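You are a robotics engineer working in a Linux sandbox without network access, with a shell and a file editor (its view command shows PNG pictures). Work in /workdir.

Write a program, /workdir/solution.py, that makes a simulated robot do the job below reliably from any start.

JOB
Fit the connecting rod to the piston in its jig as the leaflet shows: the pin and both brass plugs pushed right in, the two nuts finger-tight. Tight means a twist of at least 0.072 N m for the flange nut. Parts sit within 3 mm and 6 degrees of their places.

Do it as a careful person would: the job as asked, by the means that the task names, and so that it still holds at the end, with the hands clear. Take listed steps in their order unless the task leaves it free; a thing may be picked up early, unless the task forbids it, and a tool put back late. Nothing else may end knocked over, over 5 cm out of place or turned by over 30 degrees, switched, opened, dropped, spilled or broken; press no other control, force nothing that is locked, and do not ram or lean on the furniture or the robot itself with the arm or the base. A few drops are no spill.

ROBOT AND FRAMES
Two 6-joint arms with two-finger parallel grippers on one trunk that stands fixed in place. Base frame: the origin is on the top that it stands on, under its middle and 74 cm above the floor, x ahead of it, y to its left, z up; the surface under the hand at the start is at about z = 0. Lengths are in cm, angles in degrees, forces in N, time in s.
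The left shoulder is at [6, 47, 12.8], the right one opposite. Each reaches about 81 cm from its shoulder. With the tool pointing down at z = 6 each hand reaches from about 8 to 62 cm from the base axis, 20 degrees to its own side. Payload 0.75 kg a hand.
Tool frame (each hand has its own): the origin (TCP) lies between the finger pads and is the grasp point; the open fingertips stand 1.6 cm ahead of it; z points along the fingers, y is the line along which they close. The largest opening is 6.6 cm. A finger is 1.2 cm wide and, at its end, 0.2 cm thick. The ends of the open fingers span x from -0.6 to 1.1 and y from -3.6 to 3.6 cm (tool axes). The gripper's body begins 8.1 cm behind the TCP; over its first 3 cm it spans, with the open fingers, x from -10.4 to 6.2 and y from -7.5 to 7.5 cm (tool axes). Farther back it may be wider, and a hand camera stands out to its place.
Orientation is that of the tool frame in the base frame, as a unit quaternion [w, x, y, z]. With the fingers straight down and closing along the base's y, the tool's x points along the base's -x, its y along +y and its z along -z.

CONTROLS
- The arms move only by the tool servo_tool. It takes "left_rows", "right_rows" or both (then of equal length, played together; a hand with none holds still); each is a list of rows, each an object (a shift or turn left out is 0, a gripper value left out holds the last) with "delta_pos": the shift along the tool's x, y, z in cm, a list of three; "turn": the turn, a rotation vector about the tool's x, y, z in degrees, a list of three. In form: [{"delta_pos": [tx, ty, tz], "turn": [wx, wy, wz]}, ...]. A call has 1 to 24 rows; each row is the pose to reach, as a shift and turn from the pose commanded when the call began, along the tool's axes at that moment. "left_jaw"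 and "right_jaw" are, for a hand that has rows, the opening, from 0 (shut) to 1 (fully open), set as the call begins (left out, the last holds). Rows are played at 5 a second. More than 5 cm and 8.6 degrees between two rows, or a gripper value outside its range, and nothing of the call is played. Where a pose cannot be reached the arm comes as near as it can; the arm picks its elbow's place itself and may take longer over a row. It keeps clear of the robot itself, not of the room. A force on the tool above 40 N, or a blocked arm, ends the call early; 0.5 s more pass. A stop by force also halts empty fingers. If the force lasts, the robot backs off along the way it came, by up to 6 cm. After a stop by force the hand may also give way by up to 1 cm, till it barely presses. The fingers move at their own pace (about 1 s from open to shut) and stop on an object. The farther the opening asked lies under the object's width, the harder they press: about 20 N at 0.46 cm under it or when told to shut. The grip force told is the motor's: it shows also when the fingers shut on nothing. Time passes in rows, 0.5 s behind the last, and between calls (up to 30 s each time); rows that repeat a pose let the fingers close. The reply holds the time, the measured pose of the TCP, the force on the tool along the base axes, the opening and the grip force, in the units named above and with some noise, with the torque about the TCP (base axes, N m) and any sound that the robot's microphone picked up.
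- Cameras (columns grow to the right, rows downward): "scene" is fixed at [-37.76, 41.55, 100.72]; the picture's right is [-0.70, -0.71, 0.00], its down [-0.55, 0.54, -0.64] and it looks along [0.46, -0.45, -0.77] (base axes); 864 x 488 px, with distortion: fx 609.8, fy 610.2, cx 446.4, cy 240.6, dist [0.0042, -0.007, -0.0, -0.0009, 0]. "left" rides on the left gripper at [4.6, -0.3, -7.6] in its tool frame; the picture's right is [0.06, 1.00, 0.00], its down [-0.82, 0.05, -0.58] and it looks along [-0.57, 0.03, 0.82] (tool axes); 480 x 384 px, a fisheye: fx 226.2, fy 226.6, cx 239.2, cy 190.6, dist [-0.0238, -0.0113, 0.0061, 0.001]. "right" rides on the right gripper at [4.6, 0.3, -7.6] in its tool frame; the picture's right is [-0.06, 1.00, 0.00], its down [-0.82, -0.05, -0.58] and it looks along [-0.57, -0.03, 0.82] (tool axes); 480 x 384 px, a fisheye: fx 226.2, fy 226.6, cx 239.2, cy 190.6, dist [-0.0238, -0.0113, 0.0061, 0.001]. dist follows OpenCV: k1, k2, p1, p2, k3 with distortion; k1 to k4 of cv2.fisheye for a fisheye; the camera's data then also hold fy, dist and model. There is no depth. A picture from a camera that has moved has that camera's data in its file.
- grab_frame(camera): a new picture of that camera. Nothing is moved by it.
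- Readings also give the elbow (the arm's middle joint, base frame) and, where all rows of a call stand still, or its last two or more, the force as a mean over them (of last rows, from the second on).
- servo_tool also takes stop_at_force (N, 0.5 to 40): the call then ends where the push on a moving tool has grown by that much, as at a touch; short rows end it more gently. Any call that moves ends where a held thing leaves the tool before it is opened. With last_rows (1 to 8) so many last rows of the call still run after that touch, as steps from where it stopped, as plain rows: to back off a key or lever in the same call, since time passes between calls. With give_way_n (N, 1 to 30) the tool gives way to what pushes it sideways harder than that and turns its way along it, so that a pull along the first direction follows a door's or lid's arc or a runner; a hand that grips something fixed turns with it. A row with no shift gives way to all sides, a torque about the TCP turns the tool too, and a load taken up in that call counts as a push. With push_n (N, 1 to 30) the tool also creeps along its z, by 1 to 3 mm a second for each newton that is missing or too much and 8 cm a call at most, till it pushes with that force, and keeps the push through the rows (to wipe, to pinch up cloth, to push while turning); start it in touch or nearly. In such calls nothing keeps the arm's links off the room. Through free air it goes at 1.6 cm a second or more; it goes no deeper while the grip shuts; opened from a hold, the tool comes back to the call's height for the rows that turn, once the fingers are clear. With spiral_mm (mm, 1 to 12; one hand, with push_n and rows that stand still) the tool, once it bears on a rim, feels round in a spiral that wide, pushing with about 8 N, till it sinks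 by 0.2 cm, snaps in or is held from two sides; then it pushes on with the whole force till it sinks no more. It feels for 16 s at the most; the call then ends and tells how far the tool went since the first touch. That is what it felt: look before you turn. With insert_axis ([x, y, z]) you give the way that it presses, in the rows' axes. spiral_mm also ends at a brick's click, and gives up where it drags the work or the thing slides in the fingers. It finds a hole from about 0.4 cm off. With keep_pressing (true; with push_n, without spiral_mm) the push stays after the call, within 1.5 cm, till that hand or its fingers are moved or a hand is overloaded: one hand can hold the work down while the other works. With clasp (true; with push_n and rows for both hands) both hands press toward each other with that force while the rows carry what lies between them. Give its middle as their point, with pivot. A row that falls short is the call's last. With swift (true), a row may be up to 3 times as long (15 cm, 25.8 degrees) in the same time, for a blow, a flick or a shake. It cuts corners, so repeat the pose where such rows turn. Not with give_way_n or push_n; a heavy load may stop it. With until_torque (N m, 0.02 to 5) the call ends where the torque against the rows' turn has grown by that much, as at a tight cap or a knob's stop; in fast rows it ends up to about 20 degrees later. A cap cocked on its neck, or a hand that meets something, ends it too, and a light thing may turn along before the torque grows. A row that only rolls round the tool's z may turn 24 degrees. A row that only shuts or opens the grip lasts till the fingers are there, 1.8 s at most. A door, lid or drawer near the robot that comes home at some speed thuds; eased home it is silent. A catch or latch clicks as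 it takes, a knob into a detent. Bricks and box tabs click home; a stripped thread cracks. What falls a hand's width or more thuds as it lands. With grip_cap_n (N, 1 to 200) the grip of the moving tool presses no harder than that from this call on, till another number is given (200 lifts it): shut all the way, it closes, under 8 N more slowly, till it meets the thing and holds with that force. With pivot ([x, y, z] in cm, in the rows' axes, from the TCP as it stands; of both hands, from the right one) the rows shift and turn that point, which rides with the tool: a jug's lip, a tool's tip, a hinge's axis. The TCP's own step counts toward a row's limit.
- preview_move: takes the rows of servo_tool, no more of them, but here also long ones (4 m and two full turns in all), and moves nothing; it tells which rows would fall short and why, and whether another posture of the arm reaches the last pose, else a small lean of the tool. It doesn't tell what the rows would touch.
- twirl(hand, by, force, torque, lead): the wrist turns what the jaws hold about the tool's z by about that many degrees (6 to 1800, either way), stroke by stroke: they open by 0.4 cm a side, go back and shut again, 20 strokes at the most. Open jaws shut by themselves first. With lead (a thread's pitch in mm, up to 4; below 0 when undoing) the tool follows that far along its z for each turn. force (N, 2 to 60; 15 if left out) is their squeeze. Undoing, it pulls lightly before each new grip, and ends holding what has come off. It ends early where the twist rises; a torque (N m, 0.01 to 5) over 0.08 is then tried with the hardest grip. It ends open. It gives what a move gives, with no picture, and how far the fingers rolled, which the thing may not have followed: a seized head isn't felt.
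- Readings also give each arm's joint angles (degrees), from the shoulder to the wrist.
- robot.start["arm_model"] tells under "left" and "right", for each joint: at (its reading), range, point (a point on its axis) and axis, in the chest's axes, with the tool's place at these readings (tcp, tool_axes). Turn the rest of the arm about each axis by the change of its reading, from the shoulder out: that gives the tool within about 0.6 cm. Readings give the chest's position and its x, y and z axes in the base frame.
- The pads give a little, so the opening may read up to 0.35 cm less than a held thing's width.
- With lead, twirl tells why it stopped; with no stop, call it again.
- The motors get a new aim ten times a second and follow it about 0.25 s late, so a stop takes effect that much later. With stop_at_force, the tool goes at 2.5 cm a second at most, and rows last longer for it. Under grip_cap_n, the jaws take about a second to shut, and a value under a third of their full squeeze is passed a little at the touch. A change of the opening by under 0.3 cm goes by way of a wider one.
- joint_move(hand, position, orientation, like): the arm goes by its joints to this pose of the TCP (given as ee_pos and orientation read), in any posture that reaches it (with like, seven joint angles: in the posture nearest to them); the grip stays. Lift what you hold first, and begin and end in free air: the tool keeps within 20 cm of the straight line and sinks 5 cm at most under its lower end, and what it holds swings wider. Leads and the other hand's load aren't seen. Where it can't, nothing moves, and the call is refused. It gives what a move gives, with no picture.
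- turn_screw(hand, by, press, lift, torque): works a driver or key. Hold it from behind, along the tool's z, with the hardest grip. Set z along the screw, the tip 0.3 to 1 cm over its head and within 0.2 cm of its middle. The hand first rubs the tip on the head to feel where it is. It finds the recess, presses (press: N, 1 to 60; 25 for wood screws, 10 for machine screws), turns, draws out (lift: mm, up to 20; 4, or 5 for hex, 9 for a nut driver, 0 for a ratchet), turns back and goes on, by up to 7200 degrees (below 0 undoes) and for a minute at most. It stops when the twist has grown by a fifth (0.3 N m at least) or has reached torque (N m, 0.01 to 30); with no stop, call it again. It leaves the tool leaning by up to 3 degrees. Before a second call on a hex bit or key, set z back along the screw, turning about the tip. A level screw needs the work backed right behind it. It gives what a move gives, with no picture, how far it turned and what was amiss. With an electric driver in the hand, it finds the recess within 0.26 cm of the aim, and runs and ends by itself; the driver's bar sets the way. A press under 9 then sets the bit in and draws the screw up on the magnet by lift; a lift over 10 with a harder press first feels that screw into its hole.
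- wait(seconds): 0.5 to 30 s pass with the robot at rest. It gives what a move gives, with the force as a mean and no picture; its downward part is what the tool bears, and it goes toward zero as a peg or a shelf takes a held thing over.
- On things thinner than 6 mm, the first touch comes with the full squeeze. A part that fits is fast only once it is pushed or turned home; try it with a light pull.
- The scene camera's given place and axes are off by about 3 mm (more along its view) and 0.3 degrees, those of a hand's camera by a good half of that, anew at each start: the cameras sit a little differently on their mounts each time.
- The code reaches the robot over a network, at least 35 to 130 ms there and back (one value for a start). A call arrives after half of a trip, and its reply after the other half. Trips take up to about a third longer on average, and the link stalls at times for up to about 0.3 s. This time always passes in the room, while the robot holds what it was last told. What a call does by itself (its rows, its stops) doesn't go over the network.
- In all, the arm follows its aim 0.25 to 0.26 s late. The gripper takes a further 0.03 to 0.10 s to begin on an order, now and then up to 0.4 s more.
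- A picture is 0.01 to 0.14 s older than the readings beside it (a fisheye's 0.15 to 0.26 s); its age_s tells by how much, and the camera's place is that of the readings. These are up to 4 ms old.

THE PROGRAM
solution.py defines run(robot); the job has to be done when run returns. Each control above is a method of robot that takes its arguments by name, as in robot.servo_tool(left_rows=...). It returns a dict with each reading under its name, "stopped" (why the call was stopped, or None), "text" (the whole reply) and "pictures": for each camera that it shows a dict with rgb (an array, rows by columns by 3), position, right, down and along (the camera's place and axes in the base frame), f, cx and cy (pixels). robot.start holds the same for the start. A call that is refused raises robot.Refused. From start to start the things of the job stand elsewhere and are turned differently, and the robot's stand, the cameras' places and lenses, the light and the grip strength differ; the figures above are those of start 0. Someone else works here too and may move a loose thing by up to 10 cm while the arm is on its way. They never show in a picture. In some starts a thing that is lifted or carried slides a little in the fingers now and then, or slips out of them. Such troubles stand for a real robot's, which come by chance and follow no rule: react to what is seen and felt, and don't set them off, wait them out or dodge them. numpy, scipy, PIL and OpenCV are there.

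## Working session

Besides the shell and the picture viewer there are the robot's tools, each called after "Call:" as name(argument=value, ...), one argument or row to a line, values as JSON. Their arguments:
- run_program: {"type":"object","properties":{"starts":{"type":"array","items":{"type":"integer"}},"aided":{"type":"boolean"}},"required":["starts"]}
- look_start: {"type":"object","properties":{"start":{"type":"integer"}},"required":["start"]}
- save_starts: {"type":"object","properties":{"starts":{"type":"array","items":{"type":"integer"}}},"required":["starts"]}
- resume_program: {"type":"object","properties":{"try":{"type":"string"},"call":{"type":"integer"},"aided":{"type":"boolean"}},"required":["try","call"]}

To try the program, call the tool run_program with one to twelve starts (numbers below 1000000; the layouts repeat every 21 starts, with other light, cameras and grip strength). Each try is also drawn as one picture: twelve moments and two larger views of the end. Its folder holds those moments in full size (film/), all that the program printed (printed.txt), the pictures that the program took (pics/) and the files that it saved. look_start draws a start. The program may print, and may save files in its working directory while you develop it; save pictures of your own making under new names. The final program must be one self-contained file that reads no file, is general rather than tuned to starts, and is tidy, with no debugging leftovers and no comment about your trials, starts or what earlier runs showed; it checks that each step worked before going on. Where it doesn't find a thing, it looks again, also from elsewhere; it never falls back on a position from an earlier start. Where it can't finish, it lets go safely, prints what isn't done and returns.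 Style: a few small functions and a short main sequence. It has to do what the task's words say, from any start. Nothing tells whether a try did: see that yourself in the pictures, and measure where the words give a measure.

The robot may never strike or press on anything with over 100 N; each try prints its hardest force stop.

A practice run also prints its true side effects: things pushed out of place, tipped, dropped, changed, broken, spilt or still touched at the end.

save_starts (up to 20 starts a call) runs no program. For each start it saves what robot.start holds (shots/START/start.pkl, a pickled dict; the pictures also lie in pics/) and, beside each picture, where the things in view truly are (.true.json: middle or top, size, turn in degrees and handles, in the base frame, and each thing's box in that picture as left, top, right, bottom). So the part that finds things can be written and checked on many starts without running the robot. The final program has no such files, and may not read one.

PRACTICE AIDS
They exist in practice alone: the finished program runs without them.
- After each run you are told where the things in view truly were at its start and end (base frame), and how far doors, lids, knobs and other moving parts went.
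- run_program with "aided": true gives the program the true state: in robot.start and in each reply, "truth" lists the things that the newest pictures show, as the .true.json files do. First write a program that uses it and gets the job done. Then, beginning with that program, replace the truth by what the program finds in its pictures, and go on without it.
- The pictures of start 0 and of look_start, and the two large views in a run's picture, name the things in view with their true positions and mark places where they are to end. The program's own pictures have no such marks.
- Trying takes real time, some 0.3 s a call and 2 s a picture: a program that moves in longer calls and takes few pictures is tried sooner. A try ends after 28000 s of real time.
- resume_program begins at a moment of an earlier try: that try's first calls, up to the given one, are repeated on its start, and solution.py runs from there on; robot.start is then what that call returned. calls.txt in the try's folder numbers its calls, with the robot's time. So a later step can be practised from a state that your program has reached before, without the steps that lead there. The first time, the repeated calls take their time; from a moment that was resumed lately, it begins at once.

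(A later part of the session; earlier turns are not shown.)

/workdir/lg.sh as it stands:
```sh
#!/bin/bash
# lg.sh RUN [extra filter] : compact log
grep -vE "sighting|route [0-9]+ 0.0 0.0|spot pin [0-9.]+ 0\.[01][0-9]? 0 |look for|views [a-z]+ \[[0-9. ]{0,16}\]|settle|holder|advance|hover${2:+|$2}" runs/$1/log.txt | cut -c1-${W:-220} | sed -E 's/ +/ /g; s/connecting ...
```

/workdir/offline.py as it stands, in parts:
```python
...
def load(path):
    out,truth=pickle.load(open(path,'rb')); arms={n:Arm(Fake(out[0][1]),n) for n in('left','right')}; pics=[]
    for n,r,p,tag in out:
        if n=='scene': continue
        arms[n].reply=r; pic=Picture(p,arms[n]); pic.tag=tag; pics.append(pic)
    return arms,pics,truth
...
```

Call:
run_program(
  starts=[9,6,3],
  aided=true,
)

```text
start 9: the program ran to its end; ended at 1760 s after 865 calls; force stops 0; side effects: none; picture: runs/028_start9/film.png
truly, at the start (base frame, cm): connecting rod middle [34.3, 15.5, 9.0], turned -84.0 degrees; gudgeon pin middle [-0.1, 26.3, 0.8], turned 57.0 degrees; pin plug middle [4.4, 19.7, 0.7], turned -175.0 degrees; pin plug middle [15.5, 35.8, 0.7], turned 19.0 degrees; rod shell middle [23.0, 12.1, 0.8], turned -3.0 degrees; setting mandrel middle [27.4, -31.1, 1.7], turned 60.0 degrees; rod cap middle [33.4, 3.4, 1.1], turned -176.0 degrees; flange nut middle [5.6, -19.4, 0.5], turned -69.0 degrees; flange nut middle [1.1, -27.4, 0.5], turned 114.0 degrees; piston middle [16.0, 0.0, 7.1], turned -90.0 degrees; rod holder middle [34.3, 15.5, 6.1], turned -84.0 degrees; leaflet middle [45.2, -24.9, 13.3], turned -79.0 degrees; mandrel holder middle [21.0, -24.0, 1.1], turned -90.0 degrees; pin holder middle [13.2, 26.0, 1.1], turned -118.0 degrees; blue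 bench bin middle [59.0, 47.0, 3.8], turned -87.0 degrees; nut holder middle [9.0, -29.0, 0.9], turned -90.0 degrees
truly, at the end (base frame, cm): connecting rod middle [16.0, 0.0, 13.3], turned -90.0 degrees; gudgeon pin middle [16.0, 0.1, 7.2], turned -90.0 degrees; pin plug middle [16.0, 14.4, 1.0], turned 68.0 degrees; pin plug middle [14.8, -8.5, 0.7], turned -73.0 degrees; setting mandrel middle [16.0, 0.0, 17.2], turned 90.0 degrees; rod cap middle [16.0, 0.0, 18.3], turned -91.0 degrees; flange nut middle [18.6, 0.0, 19.9], turned 74.0 degrees; flange nut middle [13.5, 0.0, 19.9], turned 72.0 degrees; leaflet middle [45.2, -24.9, 13.3], turned -79.0 degrees; mandrel holder middle [21.0, -24.0, 1.1], turned -90.0 degrees; pin holder middle [13.2, 26.0, 1.1], turned -118.0 degrees; nut holder middle [9.0, -29.0, 0.9], turned -90.0 degrees; rod holder middle [34.1, 15.5, 6.1], turned -84.0 degrees

start 6: the program ran to its end; ended at 1135 s after 465 calls; force stops 4, the hardest at 49 N; side effects: none; picture: runs/028_start6/film.png
truly, at the start (base frame, cm): connecting rod middle [31.9, 16.9, 9.0], turned -61.0 degrees; gudgeon pin middle [1.8, 17.4, 0.8], turned 129.0 degrees; pin plug middle [12.1, 13.1, 0.7], turned -42.0 degrees; pin plug middle [14.3, 36.5, 0.7], turned 131.0 degrees; rod shell middle [7.5, -17.0, 0.8], turned -37.0 degrees; setting mandrel middle [18.4, -11.6, 1.7], turned -89.0 degrees; rod cap middle [22.6, -38.5, 1.1], turned -132.0 degrees; flange nut middle [12.1, -18.6, 0.5], turned 174.0 degrees; flange nut middle [13.5, -23.1, 0.5], turned 0.0 degrees; leaflet middle [49.5, -24.4, 13.3], turned -72.0 degrees; mandrel holder middle [21.0, -24.0, 1.1], turned -90.0 degrees; blue bench bin middle [59.0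, 47.0, 3.8], turned -87.0 degrees; rod holder middle [31.9, 16.9, 6.1], turned -61.0 degrees; pin holder middle [11.7, 25.5, 1.1], turned -98.0 degrees; nut holder middle [9.0, -29.0, 0.9], turned -90.0 degrees
truly, at the end (base frame, cm): connecting rod middle [16.0, 0.0, 13.3], turned -90.0 degrees; gudgeon pin middle [16.0, 0.0, 7.2], turned 91.0 degrees; pin plug middle [19.8, 4.2, 1.7], turned -176.0 degrees; pin plug middle [1.3, 41.2, 1.0], turned 27.0 degrees; rod shell middle [7.5, -17.0, 0.8], turned -37.0 degrees; setting mandrel middle [18.4, -11.6, 1.7], turned -89.0 degrees; rod cap middle [22.6, -38.5, 1.1], turned -132.0 degrees; flange nut middle [12.1, -18.6, 0.5], turned 174.0 degrees; flange nut middle [13.5, -23.1, 0.5], turned 0.0 degrees; mandrel holder middle [21.0, -24.0, 1.1], turned -90.0 degrees; leaflet middle [49.5, -24.4, 13.3], turned -72.0 degrees; nut holder middle [9.0, -29.0, 0.9], turned -90.0 degrees; pin holder middle [11.7, 25.5, 1.1], turned -98.0 degrees; blue bench bin middle [59.0, 47.0, 3.8], turned -87.0 degrees
Not finished: the plug could not be fitted

start 3: the program crashed; ended at 251 s after 150 calls; force stops 0; side effects: pn rod is still touched; picture: runs/028_start3/film.png
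truly, at the start (base frame, cm): connecting rod middle [22.9, 19.1, 9.0], turned -51.0 degrees; gudgeon pin middle [5.6, 24.6, 0.8], turned -88.0 degrees; pin plug middle [1.5, 17.6, 0.7], turned 107.0 degrees; pin plug middle [3.5, 34.0, 0.7], turned -147.0 degrees; rod shell middle [21.3, -11.7, 0.8], turned 52.0 degrees; setting mandrel middle [0.6, -18.4, 1.7], turned -157.0 degrees; rod cap middle [32.3, -6.1, 1.1], turned 177.0 degrees; flange nut middle [9.9, -19.2, 0.5], turned -29.0 degrees; flange nut middle [1.5, -25.2, 0.5], turned 124.0 degrees; rod holder middle [22.9, 19.1, 6.1], turned -51.0 degrees; leaflet middle [51.2, -21.1, 13.3], turned -98.0 degrees; piston middle [16.0, 0.0, 7.1], turned -90.0 degrees; mandrel holder middle [21.0, -24.0, 1.1], turned -90.0 degrees; pin holder middle [9.6, 24.7, 1.1], turned -87.0 degrees; nut holder middle [9.0, -29.0, 0.9], turned -90.0 degrees
truly, at the end (base frame, cm): connecting rod middle [15.8, 0.5, 19.2], turned 89.0 degrees; gudgeon pin middle [5.6, 24.6, 0.8], turned -88.0 degrees; pin plug middle [1.5, 17.6, 0.7], turned 107.0 degrees; pin plug middle [3.5, 34.0, 0.7], turned -147.0 degrees; rod shell middle [21.3, -11.7, 0.8], turned 52.0 degrees; setting mandrel middle [0.6, -18.4, 1.7], turned -157.0 degrees; rod cap middle [32.3, -6.1, 1.1], turned 177.0 degrees; flange nut middle [9.9, -19.2, 0.5], turned -29.0 degrees; flange nut middle [1.5, -25.2, 0.5], turned 124.0 degrees; piston middle [16.0, 0.0, 7.1], turned -91.0 degrees; rod holder middle [22.7, 19.4, 6.1], turned -51.0 degrees; pin holder middle [9.6, 24.7, 1.1], turned -87.0 degrees; mandrel holder middle [21.0, -24.0, 1.1], turned -90.0 degrees; nut holder middle [9.0, -29.0, 0.9], turned -90.0 degrees; leaflet middle [51.2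, -21.1, 13.3], turned -98.0 degrees
Traceback (most recent call last):
  File "solution.py", line 3, in run
    def run(robot): drive(robot)
                    ~~~~~^^^^^^^
  File "/workdir/dev.py", line 79, in drive
    try: asm.run(log)
         ~~~~~~~^^^^^
  File "/workdir/asm.py", line 1482, in run
    assemble(station)
    ~~~~~~~~^^^^^^^^^
  File "/workdir/asm.py", line 1467, in assemble
    install(station, ROD, top_seats(jig @ at(z=SPLIT), 4.3, 0.05), drop_in, station.find_holder())
    ~~~~~~~^^^^^^^^^^^^^^^^^^^^^^^^^^^^^^^^^^^^^^^^^^^^^^^^^^^^^^^^^^^^^^^^^^^^^^^^^^^^^^^^^^^^^^^
  File "/workdir/dev.py", line 75, in new_install
    log.note('=== STEP',part.name); T=install(st,part,*a,**k); done.append(T); checkpoint(st); return T
                                      ~~~~~~~^^^^^^^^^^^^^^^^
  File "/workdir/asm.py", line 1331, in install
    lay_aside(station)
    ~~~~~~~~~^^^^^^^^^
  File "/workdir/asm.py", line 1311, in lay_aside
    insert(station, [bench_seat(place @ lay @ turn) for place in free_places(station, load.part)[::5]
    ~~~~~~^^^^^^^^^^^^^^^^^^^^^^^^^^^^^^^^^^^^^^^^^^^^^^^^^^^^^^^^^^^^^^^^^^^^^^^^^^^^^^^^^^^^^^^^^^^
  File "/workdir/asm.py", line 1283, in insert
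    cost, seat = best_seat(station, arm, inv(load.pose), seats)
                 ~~~~~~~~~^^^^^^^^^^^^^^^^^^^^^^^^^^^^^^^^^^^^^
  File "/workdir/asm.py", line 1139, in best_seat
    return min([(cost(seat), seat) for seat in seats], key=RANK)
ValueError: min() iterable argument is empty
```

```bash
cd /workdir; ./lg.sh 028_start9 | sed -n 3,125p
```

```text
[35 56s] === STEP rod
[40 78s] examine rod 0.37 [ 0.1 -0.06 0.29 0.25 0.38 0.32] TRUE [([34.3, 15.5, 9.0], -84.0, 0)]
[40 78s] choose rod direct 0.06 seat 0.0 detour -9.94 None
[43 88s] last look rod 0.41 [-0.04 -0.01 -0.03] [ 0.2 -0.49 0.12] TRUE [([34.3, 15.5, 9.0], -84.0, 0)]
[51 101s] gripped rod 1.89 [ 0.1 -0.16 -0.03 -0.21 0.16 0.24]
[53 103s] in hand rod 1.89 [ 0.49 -0.02 0.07 -0.28 0.52 -0.17 0.09 -5.49] True TRUE [([34.0, 15.5, 12.8], -84.0, 2)]
[53 103s] route 12 5.48 0.3
[56 108s] in hand rod 1.89 [ 0.48 0.08 -0.09 0.34 0.45 0. -0.06 -2.23] True TRUE [([16.4, -0.1, 17.4], -90.0, 1)]
[56 108s] jig offset 0.73 [-0.01 0.03 -0.04] ERR [0.01 0.04 0.13]
[69 130s] inserted rod 0.85 (0, 0)
[72 133s] in hand rod 1.89 [ 0.49 0. -0.01 -0.26 0.49 0. -0.01 -0.26] True TRUE [([16.0, 0.0, 17.4], -90.0, 1)]
[72 133s] jig offset 0.73 [ 0.01 0.03 -0.04] ERR [ 0.03 -0.01 0.14]
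[84 151s] inserted rod 1.03 (0, 0)
[87 154s] in hand rod 1.89 [ 0.48 -0.02 0.01 -0.3 0.48 -0.02 0.01 -0.3 ] True TRUE [([16.2, 0.0, 17.6], -90.0, 1)]
[87 154s] jig offset 0.72 [ 0. 0.02 -0.03] ERR [-0.03 -0.02 0.11]
[103 177s] inserted rod 0.09 (0.13, 0)
[110 192s] examine rod 0.35 [ 0.04 0. 0.1 -0.23 -0.55 -0.59] TRUE [([16.0, 0.0, 13.3], -90.0, 0)]
[110 192s] CHECKPOINT 1 cpu 24.01
[110 192s] === STEP pin
[117 211s] spot pin 0.42 0.29 0 [ 0.61 26.52 0.79 -0.11 0.18 55.83]
[117 211s] choose pin direct 2.75 seat 0.01 detour -7.27 None
[120 225s] last look pin 0.29 [ 0.23 0.59 -0.31] [ 0.73 -0.49 0.14] TRUE [([-0.1, 26.3, 0.8], 57.0, 0)]
[127 238s] gripped pin 2.41 [ 0.01 0.06 0.92 -0.45 -0.51 -0.25]
[129 241s] TROUBLE pin the pin was not gripped well
[135 255s] spot pin 0.41 0.28 0 [ 0.63 26.49 0.77 -0.02 0.04 57.11]
[135 255s] choose pin direct 8.9 seat 0.01 detour -1.11 None
[139 271s] !! servo_tool ["right hand out of reach, approached as far as the arm can: row 5 (row 5: the arm would meet the robot's body; short by 1.8 cm and 1.0 degrees)"]
[139 271s] TROUBLE pin the right arm was stopped: out of reach
[147 294s] spot pin 0.43 0.28 0 [ 0.58 26.48 0.85 0.06 -0.14 57.84]
[147 294s] choose pin direct 11.7 seat 0.01 detour 1.69 None
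[150 308s] last look pin 0.32 [ 0.29 0.54 -0.34] [ 0.18 -0.12 -1. ] TRUE [([-0.1, 26.3, 0.8], 57.0, 0)]
[160 323s] gripped pin 1.51 [ 0.08 0.08 0.13 0.03 -0.49 0.18]
[162 325s] in hand pin 1.51 [ 0.47 0.08 -0.19 -0.67 0.54 0.19 -0.38 -0.21] True TRUE [([0.2, 27.0, 5.4], 57.0, 2)]
[166 336s] in hand pin 1.5 [ 0.5 0.09 -0.14 0.51 0.49 0.01 0.16 -2.52] True TRUE [([16.1, 6.9, 6.9], -91.0, 2)]
[166 336s] jig offset 0.56 [0.25 0.07 0.07] ERR [-0.02 -0.13 -0.07]
[166 336s] piston 0.41 0.05 [([16.0, 0.0, 7.1], -90.0, 0)]
[180 362s] inserted pin 0.2 (0, 0)
[183 365s] jig offset 0.57 [0.25 0.05 0.05]
[183 365s] piston 0.35 -3.35 [([16.0, 0.0, 7.1], -91.0, 0)]
[196 385s] jig offset 0.6 [0.2 0.03 0.09]
[196 385s] piston 0.48 -0.62 [([16.0, 0.0, 7.1], -91.0, 0)]
[196 385s] pushed pin 0.04 0.24 [-2.53 0. 0. ] TRUE [([16.0, 0.7, 7.2], -91.0, 10)] [([16.0, 0.7, 7.2], -91.0, 10)] [([16.0, 0.0, 7.1], -91.0, 0)]
[196 385s] CHECKPOINT 2 cpu 43.85
[196 385s] === STEP plug
[202 400s] spot plug 0.66 0.35 0.2 [ 4.96 19.84 0.72 -0.38 19.82 2.2 ]
[202 400s] choose plug direct 0.04 seat 0.04 detour -10.0 None
[205 410s] last look plug 0.39 [ 0.22 0.05 -0.27] [ 0.05 -0.24 1.96] TRUE [([4.4, 19.7, 0.7], -175.0, 20), ([15.5, 35.8, 0.7], 19.0, 20)]
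[212 422s] gripped plug 1.44 [0.08 0.12 0.01 0.12 0.28 0.42]
[214 424s] in hand plug 1.44 [ 0.56 -0.11 -0.02 -0.12 0.56 -0.15 0.04 -2.43] True TRUE [([4.6, 20.2, 5.4], -175.0, 18), ([15.5, 35.8, 0.7], 19.0, 20)]
[217 432s] in hand plug 1.44 [ 0.49 0.04 -0.01 -0.68 0.5 -0.07 0.3 14.84] True TRUE [([16.1, 5.6, 6.8], 90.0, 11), ([15.5, 35.8, 0.7], 19.0, 20)]
[217 432s] jig offset 0.58 [0.28 0.07 0.07] ERR [-0. -0.12 -0.02]
[217 432s] piston 0.48 -0.66 [([16.0, 0.0, 7.1], -91.0, 0)]
[224 444s] inserted plug -0.0 (0, 0)
[227 447s] jig offset 0.59 [0.21 0.02 0.06]
[227 447s] piston 0.42 -1.49 [([16.0, 0.0, 7.1], -91.0, 0)]
[239 467s] jig offset 0.6 [0.22 0.05 0.06]
[239 467s] piston 0.46 -1.13 [([16.0, 0.0, 7.1], -91.0, 0)]
[239 467s] pushed plug 0.04 0.07 [-3. 0. 0.] TRUE [([16.0, 14.4, 1.0], 68.0, 90), ([15.5, 35.8, 0.7], 19.0, 20)] [([16.0, 0.0, 7.2], -91.0, 3)] [([16.0, 0.0, 7.1], -91.0, 0)]
[239 467s] CHECKPOINT 3 cpu 51.54
[239 467s] === STEP plug
[247 489s] spot plug 0.67 0.32 0.21 [ 16.3 35.92 0.82 28.69 3.62 -163.36]
[247 489s] choose plug direct inf seat 0.94 detour 3.96 (np.float64(1.0826648928598852), 'left', array([ 18. , -15. , 0.68, -166.49, 44.61, 29.36]))
[250 501s] last look plug 0.34 [ 0.06 0.01 -0.32] [-0.14 0.29 2.36] TRUE [([16.0, 14.4, 1.0], 68.0, 90), ([15.5, 35.8, 0.7], 19.0, 20)]
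[258 514s] gripped plug 1.43 [ 0.08 -0.07 -0.01 -0.02 -0.11 0.01]
[260 516s] in hand plug 1.43 [ 0.49 -0.03 0.04 1.9 0.56 -0.07 0.24 4.74] True TRUE [([16.0, 14.4, 1.0], 68.0, 90), ([15.0, 36.0, 5.7], 18.0, 19)]
[260 516s] route 45 29.09 0.3
[264 528s] in hand plug 1.43 [ 0.48 0.04 0.01 1.64 0.47 -0.01 0.11 2.9 ] True TRUE [([16.0, 14.4, 1.0], 68.0, 90), ([17.6, -15.2, 3.3], 152.0, 22)]
[270 539s] inserted plug 0.03 (0, 0)
[272 542s] route 34 26.18 0.95
[281 574s] spot plug 0.69 0.33 0.19 [ 17.75 -15. 0.77 4.59 19.55 -26.23]
[281 574s] choose plug direct 0.94 seat 0.94 detour -10.0 None
[283 578s] last look plug 0.33 [ 0.01 -0.05 -0.01] [-0.25 -0.37 -1.78] TRUE [([16.0, 14.4, 1.0], 68.0, 90), ([17.5, -15.1, 0.7], 152.0, 20)]
[290 591s] gripped plug 1.44 [-0.01 -0.01 -0.02 0.06 0.07 0.17]
[292 593s] in hand plug 1.44 [ 0.48 -0.05 0.06 -1.47 0.5 -0.15 0.25 -2.67] True TRUE [([16.0, 14.4, 1.0], 68.0, 90), ([17.5, -15.7, 5.2], 151.0, 19)]
[295 601s] in hand plug 1.44 [ 0.44 0.03 0.02 0.16 0.43 -0.01 0.12 5.13] True TRUE [([16.0, 14.4, 1.0], 68.0, 90), ([16.0, -5.0, 6.8], -91.0, 13)]
[295 601s] jig offset 0.55 [-0.04 -0.01 0.03] ERR [-0.05 -0.11 0.05]
[295 601s] piston 0.46 -0.9 [([16.0, 0.0, 7.1], -91.0, 0)]
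[301 612s] inserted plug -0.03 (0, 0)
[304 615s] jig offset 0.52 [-0.06 0. 0.03]
[304 615s] piston 0.36 -1.08 [([16.0, 0.0, 7.1], -91.0, 0)]
[314 631s] jig offset 0.54 [-0.04 0.04 0.04]
[314 631s] piston 0.42 -1.8 [([16.0, 0.0, 7.1], -91.0, 0)]
[314 631s] pushed plug -0.0 0.07 [-3.05 -0.02 -0. ] TRUE [([16.0, 14.4, 1.0], 68.0, 90), ([14.8, -8.5, 0.7], -73.0, 34)] [([16.0, 0.0, 7.2], -91.0, 1)] [([16.0, 0.0, 7.1], -91.0, 0)]
[314 631s] CHECKPOINT 4 cpu 71.74
[318 638s] examine rod 0.34 [-0.02 0.05 0.04 -0.43 -0.01 -0.44] TRUE [([16.0, 0.0, 13.3], -90.0, 0)]
[318 638s] === STEP rod shell
[325 658s] spot rod shell 0.61 0.24 0 [23.7 12.19 1.66 0.1 0.04 -2.84]
[325 658s] spot rod shell 0.2 0.21 0 [23.72 12.19 1.66 0.67 0.59 -2.89]
[325 658s] spot rod shell 0.17 0.23 0 [ 23.7 12.19 1.66 0.07 -0.13 177.2 ]
[332 681s] spot rod shell 0.62 0.41 0 [23.67 12.17 1.72 0.02 0.05 -2.36]
[332 681s] choose rod shell direct 7.36 seat 0.0 detour -2.64 None
[335 696s] last look rod shell 0.38 [-0.02 0.15 -0.26] [ 0.35 -0.06 -0.85] TRUE [([23.0, 12.1, 0.8], -3.0, 0)]
[346 712s] gripped rod shell 1.85 [ 0.03 -0.03 0.05 0. 0. 0.08]
[348 714s] in hand rod shell 1.85 [ 0.55 -0.04 0.04 0.02 0.56 -0.16 0.15 -2.71] True TRUE [([22.8, 12.6, 4.9], -3.0, 3)]
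[348 714s] route 43 13.05 0.65
[352 727s] in hand rod shell 1.85 [ 0.46 0.03 -0.03 0.63 0.38 -0.51 0.27 7.48] True TRUE [([16.4, -0.3, 18.2], 90.0, 2)]
[352 727s] jig offset 0.65 [-0.01 0.05 0.02] ERR [-0.04 0.02 -0.15]
[359 740s] inserted rod shell -0.02 (0, 0)
[366 757s] examine rod shell 0.38 [ 0.05 -0.07 0.12 1.1 -0.24 0.17] TRUE [([16.0, 0.0, 16.4], 90.0, 2)]
[366 757s] CHECKPOINT 5 cpu 89.59
[370 768s] examine rod 0.29 [ 0.05 -0.01 0.13 0.08 -0.33 -0.27] TRUE [([16.0, 0.0, 13.3], -90.0, 0)]
[370 768s] === STEP mandrel
[377 788s] spot mandrel 0.81 0.45 0 [ 27.59 -31.16 1.73 0.13 -0.27 59.56]
[377 788s] choose mandrel direct 0.04 seat 0.0 detour -9.96 None
[380 801s] last look mandrel 0.46 [-0.02 0.02 0.08] [-0.07 0.23 -0.47] TRUE [([27.4, -31.1, 1.7], 60.0, 0)]
[389 818s] gripped mandrel 2.72 [-0.09 0.06 -0.01 0.16 -0.25 -0.3 ]
[391 820s] in hand mandrel 2.72 [ 0.27 0.14 -0.1 -0.08 0.41 0.31 0.13 5.08] False TRUE [([27.2, -31.7, 6.4], 59.0, 12)]
[391 820s] route 17 5.93 0.3
[394 826s] in hand mandrel 2.72 [ 0.43 0.03 -0.01 -0.13 0.42 0.17 0.04 17.5 ] True TRUE [([16.3, 0.3, 19.5], 89.0, 2)]
[394 826s] jig offset 0.65 [-0.14 0. -0. ] ERR [0.02 0.02 0.04]
[403 841s] inserted mandrel -0.0 (0, 0)
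[405 844s] route 11 2.05 0.04
[409 852s] examine mandrel 0.43 [ -0.06 0.1 0.09 -11.96 -0.08 -0.1 ] TRUE [([16.0, 0.0, 17.2], 90.0, 2)]
[409 852s] CHECKPOINT 6 cpu 99.23
[413 860s] examine rod 0.26 [-0.01 0.06 0.05 -0.01 0.39 -0.28] TRUE [([16.0, 0.0, 13.3], -90.0, 0)]
[413 860s] === STEP rod cap
[420 884s] spot rod cap 0.44 0.39 0 [34.05 3.34 0.08 -0.03 -0.25 3.17]
[420 884s] choose rod cap direct 9.16 seat 0.0 detour -0.84 None
[423 897s] last look rod cap 0.49 [-0.03 0.22 -0.31] [1.67 0.14 0.33] TRUE [([33.4, 3.4, 1.1], -176.0, 0)]
[432 911s] gripped rod cap 1.89 [-0.14 0.06 -0.1 -0.17 -0.01 -0.11]
[434 913s] in hand rod cap 1.89 [ 0.57 0.04 -0.19 2.33 0.58 0.06 -0.22 2.75] True TRUE [([33.1, 3.8, 4.7], -176.0, 2)]
[438 925s] in hand rod cap 1.89 [ 0.57 0.04 -0.05 -0.29 0.57 0.04 -0.06 -0.22] True TRUE [([16.1, -0.2, 22.3], -90.0, 1)]
[438 925s] jig offset 0.7 [-0.04 0.04 -0.03] ERR [0.05 0.01 0.02]
```

```bash
cd /workdir; ./lg.sh 028_start9 | sed -n '126,250p' | cut -c1-190; grep -E "^\[(22[0-9]|23[0-9]|6[0-9]) " runs/028_start9/log.txt | grep -E "advance|settle" | sed -E 's/ +/ /g'
```

```text
[444 937s] inserted rod cap 2.4 (0, 0)
[447 940s] in hand rod cap 1.89 [ 0.58 -0. -0.02 -0.55 0.58 -0. -0.02 -0.55] True TRUE [([16.0, -0.1, 22.6], -90.0, 0)]
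[447 940s] jig offset 0.72 [-0. 0.04 -0. ] ERR [ 0.01 -0.02 0.02]
[457 960s] inserted rod cap 2.33 (0, 0)
[460 963s] in hand rod cap 1.89 [ 0.62 -0.01 0.01 -0.79 0.62 -0.01 0.01 -0.79] True TRUE [([16.1, 0.0, 22.5], -90.0, 1)]
[460 963s] jig offset 0.71 [-0.03 0.02 -0.05] ERR [-0. 0.06 -0.02]
[470 980s] inserted rod cap 0.35 (0.13, 0)
[473 983s] in hand rod cap 1.89 [ 0.6 0.03 -0.07 0.05 0.6 0.03 -0.07 0.05] True TRUE [([16.2, -0.2, 22.5], -90.0, 1)]
[473 983s] jig offset 0.74 [-0.03 0.03 -0.04] ERR [0.03 0.05 0.09]
[480 997s] inserted rod cap 2.61 (-0.13, 0)
[483 1000s] in hand rod cap 1.89 [ 0.59 0.01 -0.02 0.51 0.6 -0.04 0.06 -0.51] True TRUE [([16.0, 0.0, 22.4], -90.0, 1)]
[483 1000s] jig offset 0.74 [ 0. 0.02 -0.07] ERR [ 0.05 -0.02 0.11]
[491 1017s] inserted rod cap 2.51 (0, 0.1)
[494 1020s] in hand rod cap 1.89 [ 0.58 -0. 0.01 0.11 0.59 0.09 -0.12 1.39] True TRUE [([16.1, 0.0, 22.2], -90.0, 1)]
[494 1020s] jig offset 0.72 [-0.02 0.02 -0.06] ERR [0.1 0.05 0.12]
[511 1049s] inserted rod cap 0.44 (0, -0.1)
[512 1051s] TROUBLE rod cap the rod cap does not go in
[516 1059s] in hand rod cap 1.89 [ 0.58 -0.04 0.11 0.1 0.58 -0.05 0.12 0.03] True TRUE [([41.9, 5.8, 3.6], 60.0, 1)]
[523 1071s] inserted rod cap -0.07 (0, 0)
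[532 1093s] spot rod cap 0.39 0.36 0 [ 42.34 5.94 0.12 0.29 -0.34 -120.52]
[532 1093s] choose rod cap direct 0.01 seat 0.0 detour -9.99 None
[534 1100s] last look rod cap 0.45 [ 0.15 -0.03 -0.34] [-0.98 -1.58 -0.08] TRUE [([41.7, 6.0, 1.1], 60.0, 0)]
[543 1114s] gripped rod cap 1.86 [ 0.01 0.04 -0.1 0.33 0.08 -0.18]
[545 1116s] in hand rod cap 1.86 [ 0.58 0.02 -0.16 0.36 0.58 0.06 -0.23 1.2 ] True TRUE [([41.3, 6.3, 4.4], 60.0, 2)]
[549 1125s] in hand rod cap 1.86 [ 0.56 0.04 -0.09 0.8 0.58 0.1 -0.19 1.94] True TRUE [([16.3, -0.3, 22.1], -90.0, 3)]
[549 1125s] jig offset 0.73 [ 0. 0.01 -0.04] ERR [-0.05 0.02 0.01]
[561 1144s] inserted rod cap 0.33 (0, 0)
[564 1147s] in hand rod cap 1.86 [ 0.58 0. -0.02 -0.38 0.58 0. -0.02 -0.38] True TRUE [([16.2, -0.1, 22.6], -90.0, 1)]
[564 1147s] jig offset 0.73 [-0.02 0.02 -0.03] ERR [-0.03 -0.01 0.02]
[575 1165s] inserted rod cap 0.34 (0, 0)
[578 1168s] in hand rod cap 1.86 [ 0.59 0.02 -0.04 -0.05 0.59 0.08 -0.12 0.89] True TRUE [([16.1, -0.1, 22.4], -90.0, 2)]
[578 1168s] jig offset 0.73 [-0.02 0.03 -0.04] ERR [0.02 0.02 0.08]
[590 1189s] inserted rod cap 0.38 (0.13, 0)
[593 1192s] in hand rod cap 1.86 [ 0.59 0. -0.01 -0.05 0.59 0. -0.01 -0.05] True TRUE [([16.2, 0.0, 22.4], -90.0, 2)]
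[593 1192s] jig offset 0.72 [-0.02 0.01 -0.03] ERR [ 0.07 -0. 0.11]
[601 1209s] inserted rod cap 2.41 (-0.13, 0)
[604 1212s] in hand rod cap 1.86 [ 0.57 0.01 -0.02 -0.05 0.57 0.01 -0.02 -0.05] True TRUE [([15.9, -0.2, 22.4], -90.0, 2)]
[604 1212s] jig offset 0.7 [-0.02 0.03 -0.04] ERR [0.01 0.04 0.13]
[612 1229s] inserted rod cap 2.41 (0, 0.1)
[615 1232s] in hand rod cap 1.86 [ 0.57 0.01 -0. 0.72 0.57 -0. 0.02 0.46] True TRUE [([16.2, -0.3, 22.6], -90.0, 1)]
[615 1232s] jig offset 0.74 [ 0. 0.05 -0.04] ERR [0.04 0.07 0.12]
[623 1249s] inserted rod cap 2.46 (0, -0.1)
[624 1250s] TROUBLE rod cap the rod cap does not go in
[628 1258s] in hand rod cap 1.86 [ 0.56 -0.05 0.11 -0.66 0.56 -0.06 0.12 -0.77] True TRUE [([42.1, 5.8, 3.5], 60.0, 0)]
[633 1268s] inserted rod cap -0.05 (0, 0)
[642 1290s] spot rod cap 0.39 0.37 0 [42.46 5.91 0.13 -0.32 -0.22 59.38]
[642 1290s] choose rod cap direct 0.0 seat 0.0 detour -10.0 None
[644 1297s] last look rod cap 0.44 [ 0.11 -0.03 -0.32] [-0.76 -0.97 -0.2 ] TRUE [([41.8, 6.0, 1.1], 60.0, 0)]
[653 1311s] gripped rod cap 1.93 [-0.03 0.06 -0.1 0.02 -0.02 0.12]
[655 1313s] in hand rod cap 1.93 [ 0.58 0.03 -0.19 0.39 0.59 0.04 -0.21 0.59] True TRUE [([41.4, 6.2, 4.4], 60.0, 2)]
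[659 1322s] in hand rod cap 1.93 [ 0.56 -0.02 -0.01 -0.09 0.58 0.1 -0.18 2.01] True TRUE [([16.1, -0.3, 22.3], -90.0, 2)]
[659 1322s] jig offset 0.74 [ 0. 0.03 -0.02] ERR [-0.02 0.08 -0.05]
[671 1342s] inserted rod cap 0.25 (0, 0)
[678 1358s] examine rod cap 0.39 [ 0.13 -0.01 0.03 0. -2.02 -0.4 ] TRUE [([16.0, 0.0, 18.3], -91.0, 0)]
[678 1358s] CHECKPOINT 7 cpu 131.35
[682 1369s] examine rod 0.27 [ 0. 0.05 0.06 -0.32 -0.15 -0.3 ] TRUE [([16.0, 0.0, 13.3], -90.0, 0)]
[682 1369s] === STEP nut
[690 1396s] spot nut 0.58 0.12 0.11 [ 15.56 -7.84 1.17 135. -119. -0.02]
[690 1396s] spot nut 0.56 0.24 0.17 [ 3.17 -13.68 0.04 -0.09 -0.09 143.5 ]
[690 1396s] spot nut 0.51 0.4 0.27 [ 1.39 -27.19 0.02 0.09 -0. -157. ]
[690 1396s] choose nut direct 5.95 seat 0.3 detour -4.35 None
[693 1411s] last look nut 0.4 [-0.03 -0.02 -0. ] [ 0.06 -0.18 1.19] TRUE [([2.8, -13.8, 0.5], -67.0, 0), ([1.1, -27.4, 0.5], 114.0, 0)]
[701 1424s] gripped nut 1.22 [-0.06 0.15 -0.05 0.27 -0.02 0.06]
[703 1426s] in hand nut 1.22 [ 0.53 -0.09 0.02 0.26 0.53 -0.17 0.21 1.17] True TRUE [([2.8, -13.8, 0.5], -67.0, 0), ([1.3, -27.9, 5.4], 114.0, 2)]
[706 1431s] in hand nut 1.22 [ 0.51 -0.04 0.07 -0.18 0.51 -0.14 0.28 -0.42] True TRUE [([2.8, -13.8, 0.5], -67.0, 0), ([13.6, 0.2, 22.0], 90.0, 1)]
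[706 1431s] jig offset 0.58 [-0.15 0. -0.01] ERR [-0.06 -0.05 -0.06]
[713 1444s] inserted nut 0.03 (0, 0)
[714 1447s] stroke -100.77 225.43 False 0.67 [-0.01 -0.1 0.89] 1.22
[718 1459s] stroke -115.01 239.78 False 0.59 [-0.1 -0.07 1.01] 1.2
[722 1468s] stroke -114.87 239.2 False 0.51 [-0.06 -0.13 0.98] 1.19
[726 1477s] stroke -114.9 239.43 False 0.42 [-0.1 -0.08 0.94] 1.21
[730 1487s] stroke -114.99 239.21 False 0.34 [-0.06 -0.11 0.99] 1.23
[736 1498s] stroke -114.79 238.99 False 0.26 [-0.16 -0.02 0.69] 1.23
[740 1508s] stroke -115.2 239.92 False 0.17 [-0.02 -0.1 0.69] 1.22
[744 1517s] stroke -114.93 239.23 False 0.09 [-0.07 -0.05 0.66] 1.21
[750 1529s] stroke -114.92 239.31 False 0.01 [-0.05 -0.1 0.5 ] 1.19
[754 1536s] !! servo_tool ['stopped in row 3 (right hand): the torque grew by the amount asked; the commanded pose is now the measured one']
[754 1536s] stroke -115.07 27.3 True -0.0 [ 0.02 -0.08 0.4 ] 1.24
[763 1550s] !! servo_tool ['stopped in row 5 (right hand): the torque grew by the amount asked; the commanded pose is now the measured one']
[763 1550s] tightened True 5.3 1.24 1.23 [0.06, -0.04, -0.1] [-0.12, 0.03, -0.01]
[769 1560s] examine nut 0.33 [ 0. 0.01 0. 3.74 -1.63 2. ] TRUE [([2.8, -13.8, 0.5], -67.0, 0), ([13.5, 0.0, 19.9], 72.0, 0)]
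[769 1560s] CHECKPOINT 8 cpu 144.88
[773 1569s] examine rod 0.17 [-0.02 0.02 0. -0.38 -0.43 0.53] TRUE [([16.0, 0.0, 13.3], -90.0, 0)]
[773 1569s] === STEP nut
[780 1592s] spot nut 0.57 0.38 0.29 [ 3.18 -13.61 0. 0.09 -0.07 -38.61]
[780 1592s] choose nut direct 0.24 seat 0.24 detour -10.0 None
[782 1597s] last look nut 0.41 [-0. -0.05 -0.04] [ 0.06 -0.52 0.23] TRUE [([2.8, -13.8, 0.5], -67.0, 0), ([13.5, 0.0, 19.9], 72.0, 0)]
[790 1611s] gripped nut 1.22 [ 0.01 -0.06 -0.01 -0.06 0.12 -0.21]
[792 1613s] in hand nut 1.22 [ 0.41 -0.04 -0.01 -0.83 0.43 -0.25 0.29 -5.08] True TRUE [([2.9, -14.4, 4.9], -69.0, 2), ([13.5, 0.0, 19.9], 72.0, 0)]
[796 1621s] in hand nut 1.2 [ 0.45 -0.09 0.03 0.12 0.46 -0.13 0.12 0.1 ] True TRUE [([18.6, 0.2, 21.9], 90.0, 1), ([13.5, 0.0, 19.9], 72.0, 0)]
[796 1621s] jig offset 0.55 [-0.09 0.01 -0.02] ERR [-0.1 -0.04 -0.05]
[801 1632s] inserted nut -0.02 (0, 0)
[802 1635s] stroke -107.48 232.09 False 0.67 [ 0.02 -0.08 0.99] 1.19
[806 1644s] stroke -114.57 238.8 False 0.59 [-0.08 0.02 1.1 ] 1.24
[810 1653s] stroke -115.05 239.43 False 0.5 [-0.03 -0.1 1.14] 1.21
[818 1667s] stroke -115.11 240.04 False 0.42 [-0.06 0.05 0.79] 1.24
[824 1678s] stroke -114.77 239.15 False 0.34 [-0.02 -0.11 0.9 ] 1.21
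[830 1689s] stroke -114.95 239.35 False 0.25 [-0.09 -0.01 0.7 ] 1.22
[834 1698s] stroke -115.23 239.65 False 0.17 [-0.05 -0.08 0.77] 1.21
[838 1708s] stroke -115.09 239.63 False 0.09 [-0.09 -0.03 0.67] 1.2
[844 1720s] stroke -114.97 239.57 False 0.0 [-0. 0.01 0.42] 1.22
[848 1728s] !! servo_tool ['stopped in row 3 (right hand): the torque grew by the amount asked; the commanded pose is now the measured one']
[848 1728s] stroke -115.05 21.0 True -0.0 [ 0.01 -0. 0.46] 1.23
[858 1745s] !! servo_tool ['stopped in row 4 (right hand): the torque grew by the amount asked; the commanded pose is now the measured one']
[858 1745s] tightened True 4.59 1.23 1.22 [-0.08, -0.03, -0.05] [-0.06, 0.11, -0.02]
[864 1755s] examine nut 0.35 [-0.03 -0.01 0.05 2.43 -1.44 -0.61] TRUE [([18.6, 0.0, 19.9], 74.0, 0), ([13.5, 0.0, 19.9], 72.0, 0)]
[864 1755s] CHECKPOINT 9 cpu 157.11
[865 1760s] END
[60 119s] settle [-0.04 0. 0.09] [-0.12 -0.11 0.14]
[61 120s] advance 0.5 [-0. -0.06 -3.6 ] [0.8, -5.9, -1.6]
[62 121s] advance 1.06 [ 0.03 -0.1 -3.09] [2.5, -4.0, -2.6]
[63 122s] advance 1.57 [ 0.04 -0.05 -2.5 ] [1.8, -5.8, -2.3]
[64 124s] advance 2.16 [ 0.06 -0.11 -2. ] [0.4, -5.7, -1.9]
[65 125s] advance 2.66 [ 0.07 -0.06 -1.5 ] [1.6, -5.7, -2.4]
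[66 126s] advance 3.16 [ 0.09 -0.08 -1.13] [1.5, -5.4, -2.0]
[67 128s] advance 3.53 [-0.1 0.02 -1.01] [2.8, -5.8, -0.6]
[68 128s] advance 3.66 [-0.12 0.03 -0.87] [2.1, -5.7, -1.5]
[69 130s] advance 3.79 [-0.12 0.03 -0.85] [2.5, -4.3, -1.6]
[220 439s] advance 0.5 [-0.06 -1.49 0.02] [-0.6, 1.3, -0.7]
[221 440s] advance 0.98 [ 0. -1.02 -0.03] [-0.2, 1.9, -1.3]
[222 441s] advance 1.46 [ 0.02 -0.61 -0.06] [0.2, 1.6, -0.1]
[223 443s] advance 1.86 [ 0.01 -0.22 -0.01] [-0.2, 2.5, -0.8]
[224 444s] advance 2.08 [0.07 0. 0.08] [-1.0, 1.6, 0.3]
[229 452s] settle [-0.34 -0.33 0.33] [ 0.48 -0.61 -0.21]
[230 454s] settle [ 0.06 -0.03 -0.09] [-0.14 0.03 -0.04]
[231 456s] settle [-0.02 -0.01 0. ] [-0.03 -0. -0.18]
[232 458s] advance 0.5 [ 0. -1.26 0.03] [-0.2, 2.2, 0.3]
[233 459s] advance 0.94 [-0.08 -0.85 -0.04] [0.0, 2.1, 0.5]
[234 460s] advance 1.35 [-0.03 -0.42 0.09] [-1.3, 2.2, 1.2]
[235 462s] advance 1.77 [-0.13 -0.04 0.02] [-0.7, 2.4, -0.3]
```

```bash
cd /workdir; cat > kv.py <<'EOF'
"""kv.py RUN kind name [first last] : sheet of kept pictures"""
import pickle,sys,cv2,numpy as np
def kept(run):
    out=[]; f=open(f'/workdir/runs/{run}/keep.pkl','rb')
    while True:
        try: out.append(pickle.load(f))
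        except EOFError: return out
EOF
ls runs/028_start9/pics | grep png | tr '\n' ' ' | cut -c620-1100; echo; ./lg.sh 028_start3 | sed -n 4,30p | cut -c1-170;  ./lg.sh 028_start6 "jig offset|piston|spot" | sed -n 12,75p | cut -c1-170
```

```text
g 251_left.png 254_left.png 265_left.png 278_left.png 281_left.png 283_left.png 286_left.png 290_left.png 301_left.png 305_left.png 319_right.png 321_right.png 323_right.png 325_right.png 335_right.png 338_right.png 348_right.png 358_right.png 360_right.png 362_right.png 366_left.png 368_left.png 370_left.png 373_left.png 375_left.png 378_left.png 381_left.png 394_left.png 399_left.png 411_left.png 413_left.png 416_left.png 418_left.png 421_right.png 423_right.png 425_right.pn

[41 77s] examine rod 0.36 [ 0.11 -0.1 0.11 0.01 0.34 -0.5 ] TRUE [([22.9, 19.1, 9.0], -51.0, 0)]
[41 77s] choose rod direct 0.03 seat 0.0 detour -9.97 None
[44 90s] last look rod 0.36 [ 0.03 0.07 -0.04] [0.25 0.4 0.17] TRUE [([22.9, 19.1, 9.0], -51.0, 0)]
[53 105s] gripped rod 1.89 [ 0.05 0.07 -0. 0.11 0.24 -0.33]
[55 106s] in hand rod 1.89 [ 0.56 0.03 -0.02 0.23 0.56 0.03 -0.02 0.23] True TRUE [([22.6, 19.5, 13.3], -51.0, 2)]
[59 117s] in hand rod 1.89 [ 0.55 -0.02 -0.01 -0.44 0.55 -0.02 -0.01 -0.44] True TRUE [([16.3, 0.1, 17.8], 90.0, 1)]
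[59 117s] jig offset 0.71 [-0.07 0.05 -0.05] ERR [-0.01 -0.08 0.04]
[75 143s] inserted rod 1.14 (0, 0)
[78 146s] in hand rod 1.89 [ 0.52 0.05 -0.04 0.37 0.51 -0.05 0.07 0.49] True TRUE [([15.9, 0.1, 17.8], 90.0, 0)]
[78 146s] jig offset 0.73 [-0.05 0.02 -0.01] ERR [0.12 0.01 0.14]
[91 165s] inserted rod 1.09 (0, 0)
[94 168s] in hand rod 1.89 [ 0.5 -0.06 0.04 -0.33 0.5 -0.07 0.05 -0.3 ] True TRUE [([15.9, 0.0, 18.0], 89.0, 0)]
[94 168s] jig offset 0.71 [-0.04 0.03 0.01] ERR [ 0.01 -0.06 0.07]
[106 188s] inserted rod 0.97 (0.13, 0)
[109 191s] in hand rod 1.89 [ 0.49 0.01 -0. -0.05 0.49 0.01 -0. -0.05] True TRUE [([16.3, 0.1, 17.9], 89.0, 1)]
[109 191s] jig offset 0.71 [-0.04 0.05 -0.03] ERR [-0. -0.06 0.12]
[120 209s] inserted rod 1.15 (-0.13, 0)
[123 212s] in hand rod 1.89 [ 0.51 0.02 -0.01 0.04 0.52 0.01 -0. 0.01] True TRUE [([16.0, 0.0, 18.0], 89.0, 1)]
[123 212s] jig offset 0.72 [-0.05 -0. -0. ] ERR [ 0.03 -0.05 0.06]
[133 227s] inserted rod 1.01 (0, 0.1)
[136 230s] in hand rod 1.89 [ 0.47 0.02 -0. 0.26 0.49 -0.06 0.08 0.06] True TRUE [([15.9, 0.0, 17.7], 89.0, 1)]
[136 230s] jig offset 0.73 [-0.01 0.01 -0.06] ERR [0.06 0.01 0.17]
[149 249s] inserted rod 1.16 (0, -0.1)
[150 251s] TROUBLE rod the connecting rod does not go in
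[150 251s] CRASH Traceback (most recent call last):
 File "/workdir/dev.py", line 79, in drive
 try: asm.run(log)
[79 149s] examine rod 0.35 [ 0.05 0.05 0.08 -0.09 -0.7 -0.1 ] TRUE [([16.0, 0.0, 13.3], -90.0, 0)]
[79 149s] CHECKPOINT 1 cpu 24.52
[79 149s] === STEP pin
[79 149s] views left [13.89 8.92 15.98]
[85 170s] route 37 54.77 0.3
[88 181s] route 31 54.77 0.3
[95 202s] choose pin direct 0.1 seat 0.09 detour -10.0 None
[98 216s] last look pin 0.0 [ 0.17 -1.19 0.32] [-0.1 -0.07 -1.03] TRUE [([1.1, 6.7, 0.8], 55.0, 107)]
[98 216s] TROUBLE pin the pin is no longer there
[104 230s] views left [13.89 8.92 15.98]
[110 257s] route 37 54.77 0.3
[113 267s] route 31 54.77 0.3
[122 298s] route 15 5.48 0.3
[124 302s] route 17 5.48 0.3
[135 330s] choose pin direct 0.09 seat 0.09 detour -10.0 None
[137 351s] last look pin 0.21 [-0.33 -0.59 -0.29] [-0.26 0.23 0.4 ] TRUE [([1.1, 6.7, 0.8], 55.0, 107)]
[146 365s] gripped pin 1.48 [ 0.45 -0.09 -0.1 0.01 0.43 -0.38]
[148 367s] TROUBLE pin the pin has slipped out
[156 386s] views left [13.89 8.92 15.98]
[162 418s] route 37 54.77 0.3
[165 428s] route 31 54.77 0.3
[174 459s] route 15 5.48 0.3
[176 463s] route 17 5.48 0.3
[187 490s] choose pin direct 0.09 seat 0.09 detour -10.0 None
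[189 508s] last look pin 0.23 [-0.34 -0.61 -0.26] [-0.26 0.21 -0.66] TRUE [([1.0, 6.7, 0.8], 57.0, 112)]
[198 522s] gripped pin 1.49 [ 0.51 -0.3 -0.14 -0.25 1.09 -0.24]
[200 524s] in hand pin 1.49 [ 0.39 -0.12 0.02 -3.32 0.45 -0.01 -0.33 -0.45] False TRUE [([0.8, 7.0, 4.5], 56.0, 108)]
[203 528s] in hand pin 1.49 [ 0.51 0.07 -0.07 0.53 0.51 0.08 -0.08 0.57] True TRUE [([16.2, 7.0, 6.6], 90.0, 110)]
[216 550s] inserted pin 0.59 (0, 0)
[234 576s] pushed pin 0.05 0.24 [-2.54 -0. 0. ] TRUE [([16.0, 0.7, 7.2], 91.0, 123)] [([16.0, 0.7, 7.2], 91.0, 123)] [([16.0, 0.0, 7.1], -89.0, 0)]
[234 576s] CHECKPOINT 2 cpu 122.67
[234 576s] === STEP plug
[249 622s] choose plug direct 6.0 seat 0.16 detour -4.16 None
[251 629s] last look plug 0.34 [-0.14 0.14 -0.31] [0.41 0.51 2.43] TRUE [([12.1, 13.1, 0.7], -42.0, 20), ([14.3, 36.5, 0.7], 131.0, 20)]
[261 647s] gripped plug 1.41 [ 0.03 0.08 -0.01 0.01 0.02 -0.43]
[263 648s] in hand plug 1.41 [ 0.53 -0.08 -0.01 -1.48 0.54 -0.04 -0.1 -3.24] True TRUE [([11.9, 13.8, 5.1], -42.0, 18), ([14.3, 36.5, 0.7], 131.0, 20)]
[266 655s] in hand plug 1.41 [ 0.45 0.02 -0.02 -0.69 0.47 0.08 -0.11 -1.21] True TRUE [([16.3, 5.9, 6.7], 90.0, 52), ([14.3, 36.5, 0.7], 131.0, 20)]
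[274 669s] inserted plug 0.05 (0, 0)
[287 689s] pushed plug 0.03 0.06 [-2.09 -0.01 0. ] TRUE [([19.8, 4.2, 1.7], -176.0, 84), ([14.3, 36.5, 0.7], 131.0, 20)] [([16.0, 0.0, 7.2], 91.0, 130)] [([16.0, 0.0, 7.1
[287 689s] CHECKPOINT 3 cpu 139.32
[287 689s] === STEP plug
[287 689s] views left [12.56 1.67 1.67]
[295 713s] choose plug direct inf seat 0.81 detour 4.12 (np.float64(4.004804319832646), 'left', array([ 39. , 6. , 0.68, 166.49, 44.61, -29.36]))
[295 713s] route 44 5.48 0.3
[298 730s] last look plug 0.39 [-0.34 0.24 -0.28] [ 0.09 0.13 -1.18] TRUE [([19.8, 4.2, 1.7], -176.0, 84), ([14.3, 36.5, 0.7], 131.0, 20)]
[305 743s] gripped plug 2.35 [-0.09 -0.05 0.77 -0. -0.32 -0.06]
[307 746s] TROUBLE plug the plug was not gripped well
[307 746s] views left [12.56 1.67 1.67]
[307 746s] route 12 10.78 1.03
[314 762s] choose plug direct inf seat 0.81 detour 16.9 (np.float64(16.760539647872193), 'left', array([ 39. , 6. , 0.8 , 173.87, 46.59, 0. ]))
[314 762s] route 46 5.6 0.31
[317 778s] last look plug 0.31 [-0.16 0.13 0.03] [0.23 0.18 1.13] TRUE [([19.8, 4.2, 1.7], -176.0, 84), ([14.3, 36.5, 0.7], 131.0, 20)]
[324 789s] gripped plug 2.36 [-0.05 0.03 0.55 -0.24 0.05 -0.15]
[326 792s] TROUBLE plug the plug was not gripped well
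[326 792s] views left [12.52 1.67 1.67]
[326 792s] route 12 10.56 1.11
[333 808s] choose plug direct inf seat 0.81 detour 15.76 (np.float64(15.761235438473719), 'left', array([35.5 , 6. , 0.68, -5.24, 19.54, 29.69]))
[333 808s] route 21 21.86 1.09
[335 818s] last look plug 0.39 [ 0.17 -0.04 -0.33] [-0.44 -0.35 -1.81] TRUE [([19.8, 4.2, 1.7], -176.0, 84), ([14.3, 36.5, 0.7], 131.0, 20)]
[340 829s] !! servo_tool ["left hand out of reach, approached as far as the arm can: row 1 (row 1: the arm would meet the robot's body; short by 0.3 cm and 0.0 degrees)"]
[340 829s] TROUBLE plug the left arm was stopped: out of reach
[340 829s] views left [12.54 1.67 1.67]
[340 829s] route 26 31.22 1.84
[348 848s] choose plug direct inf seat 0.81 detour 15.86 (np.float64(15.862466159284592), 'left', array([35.5 , 6. , 0.68, -5.24, 19.54, 29.69]))
```

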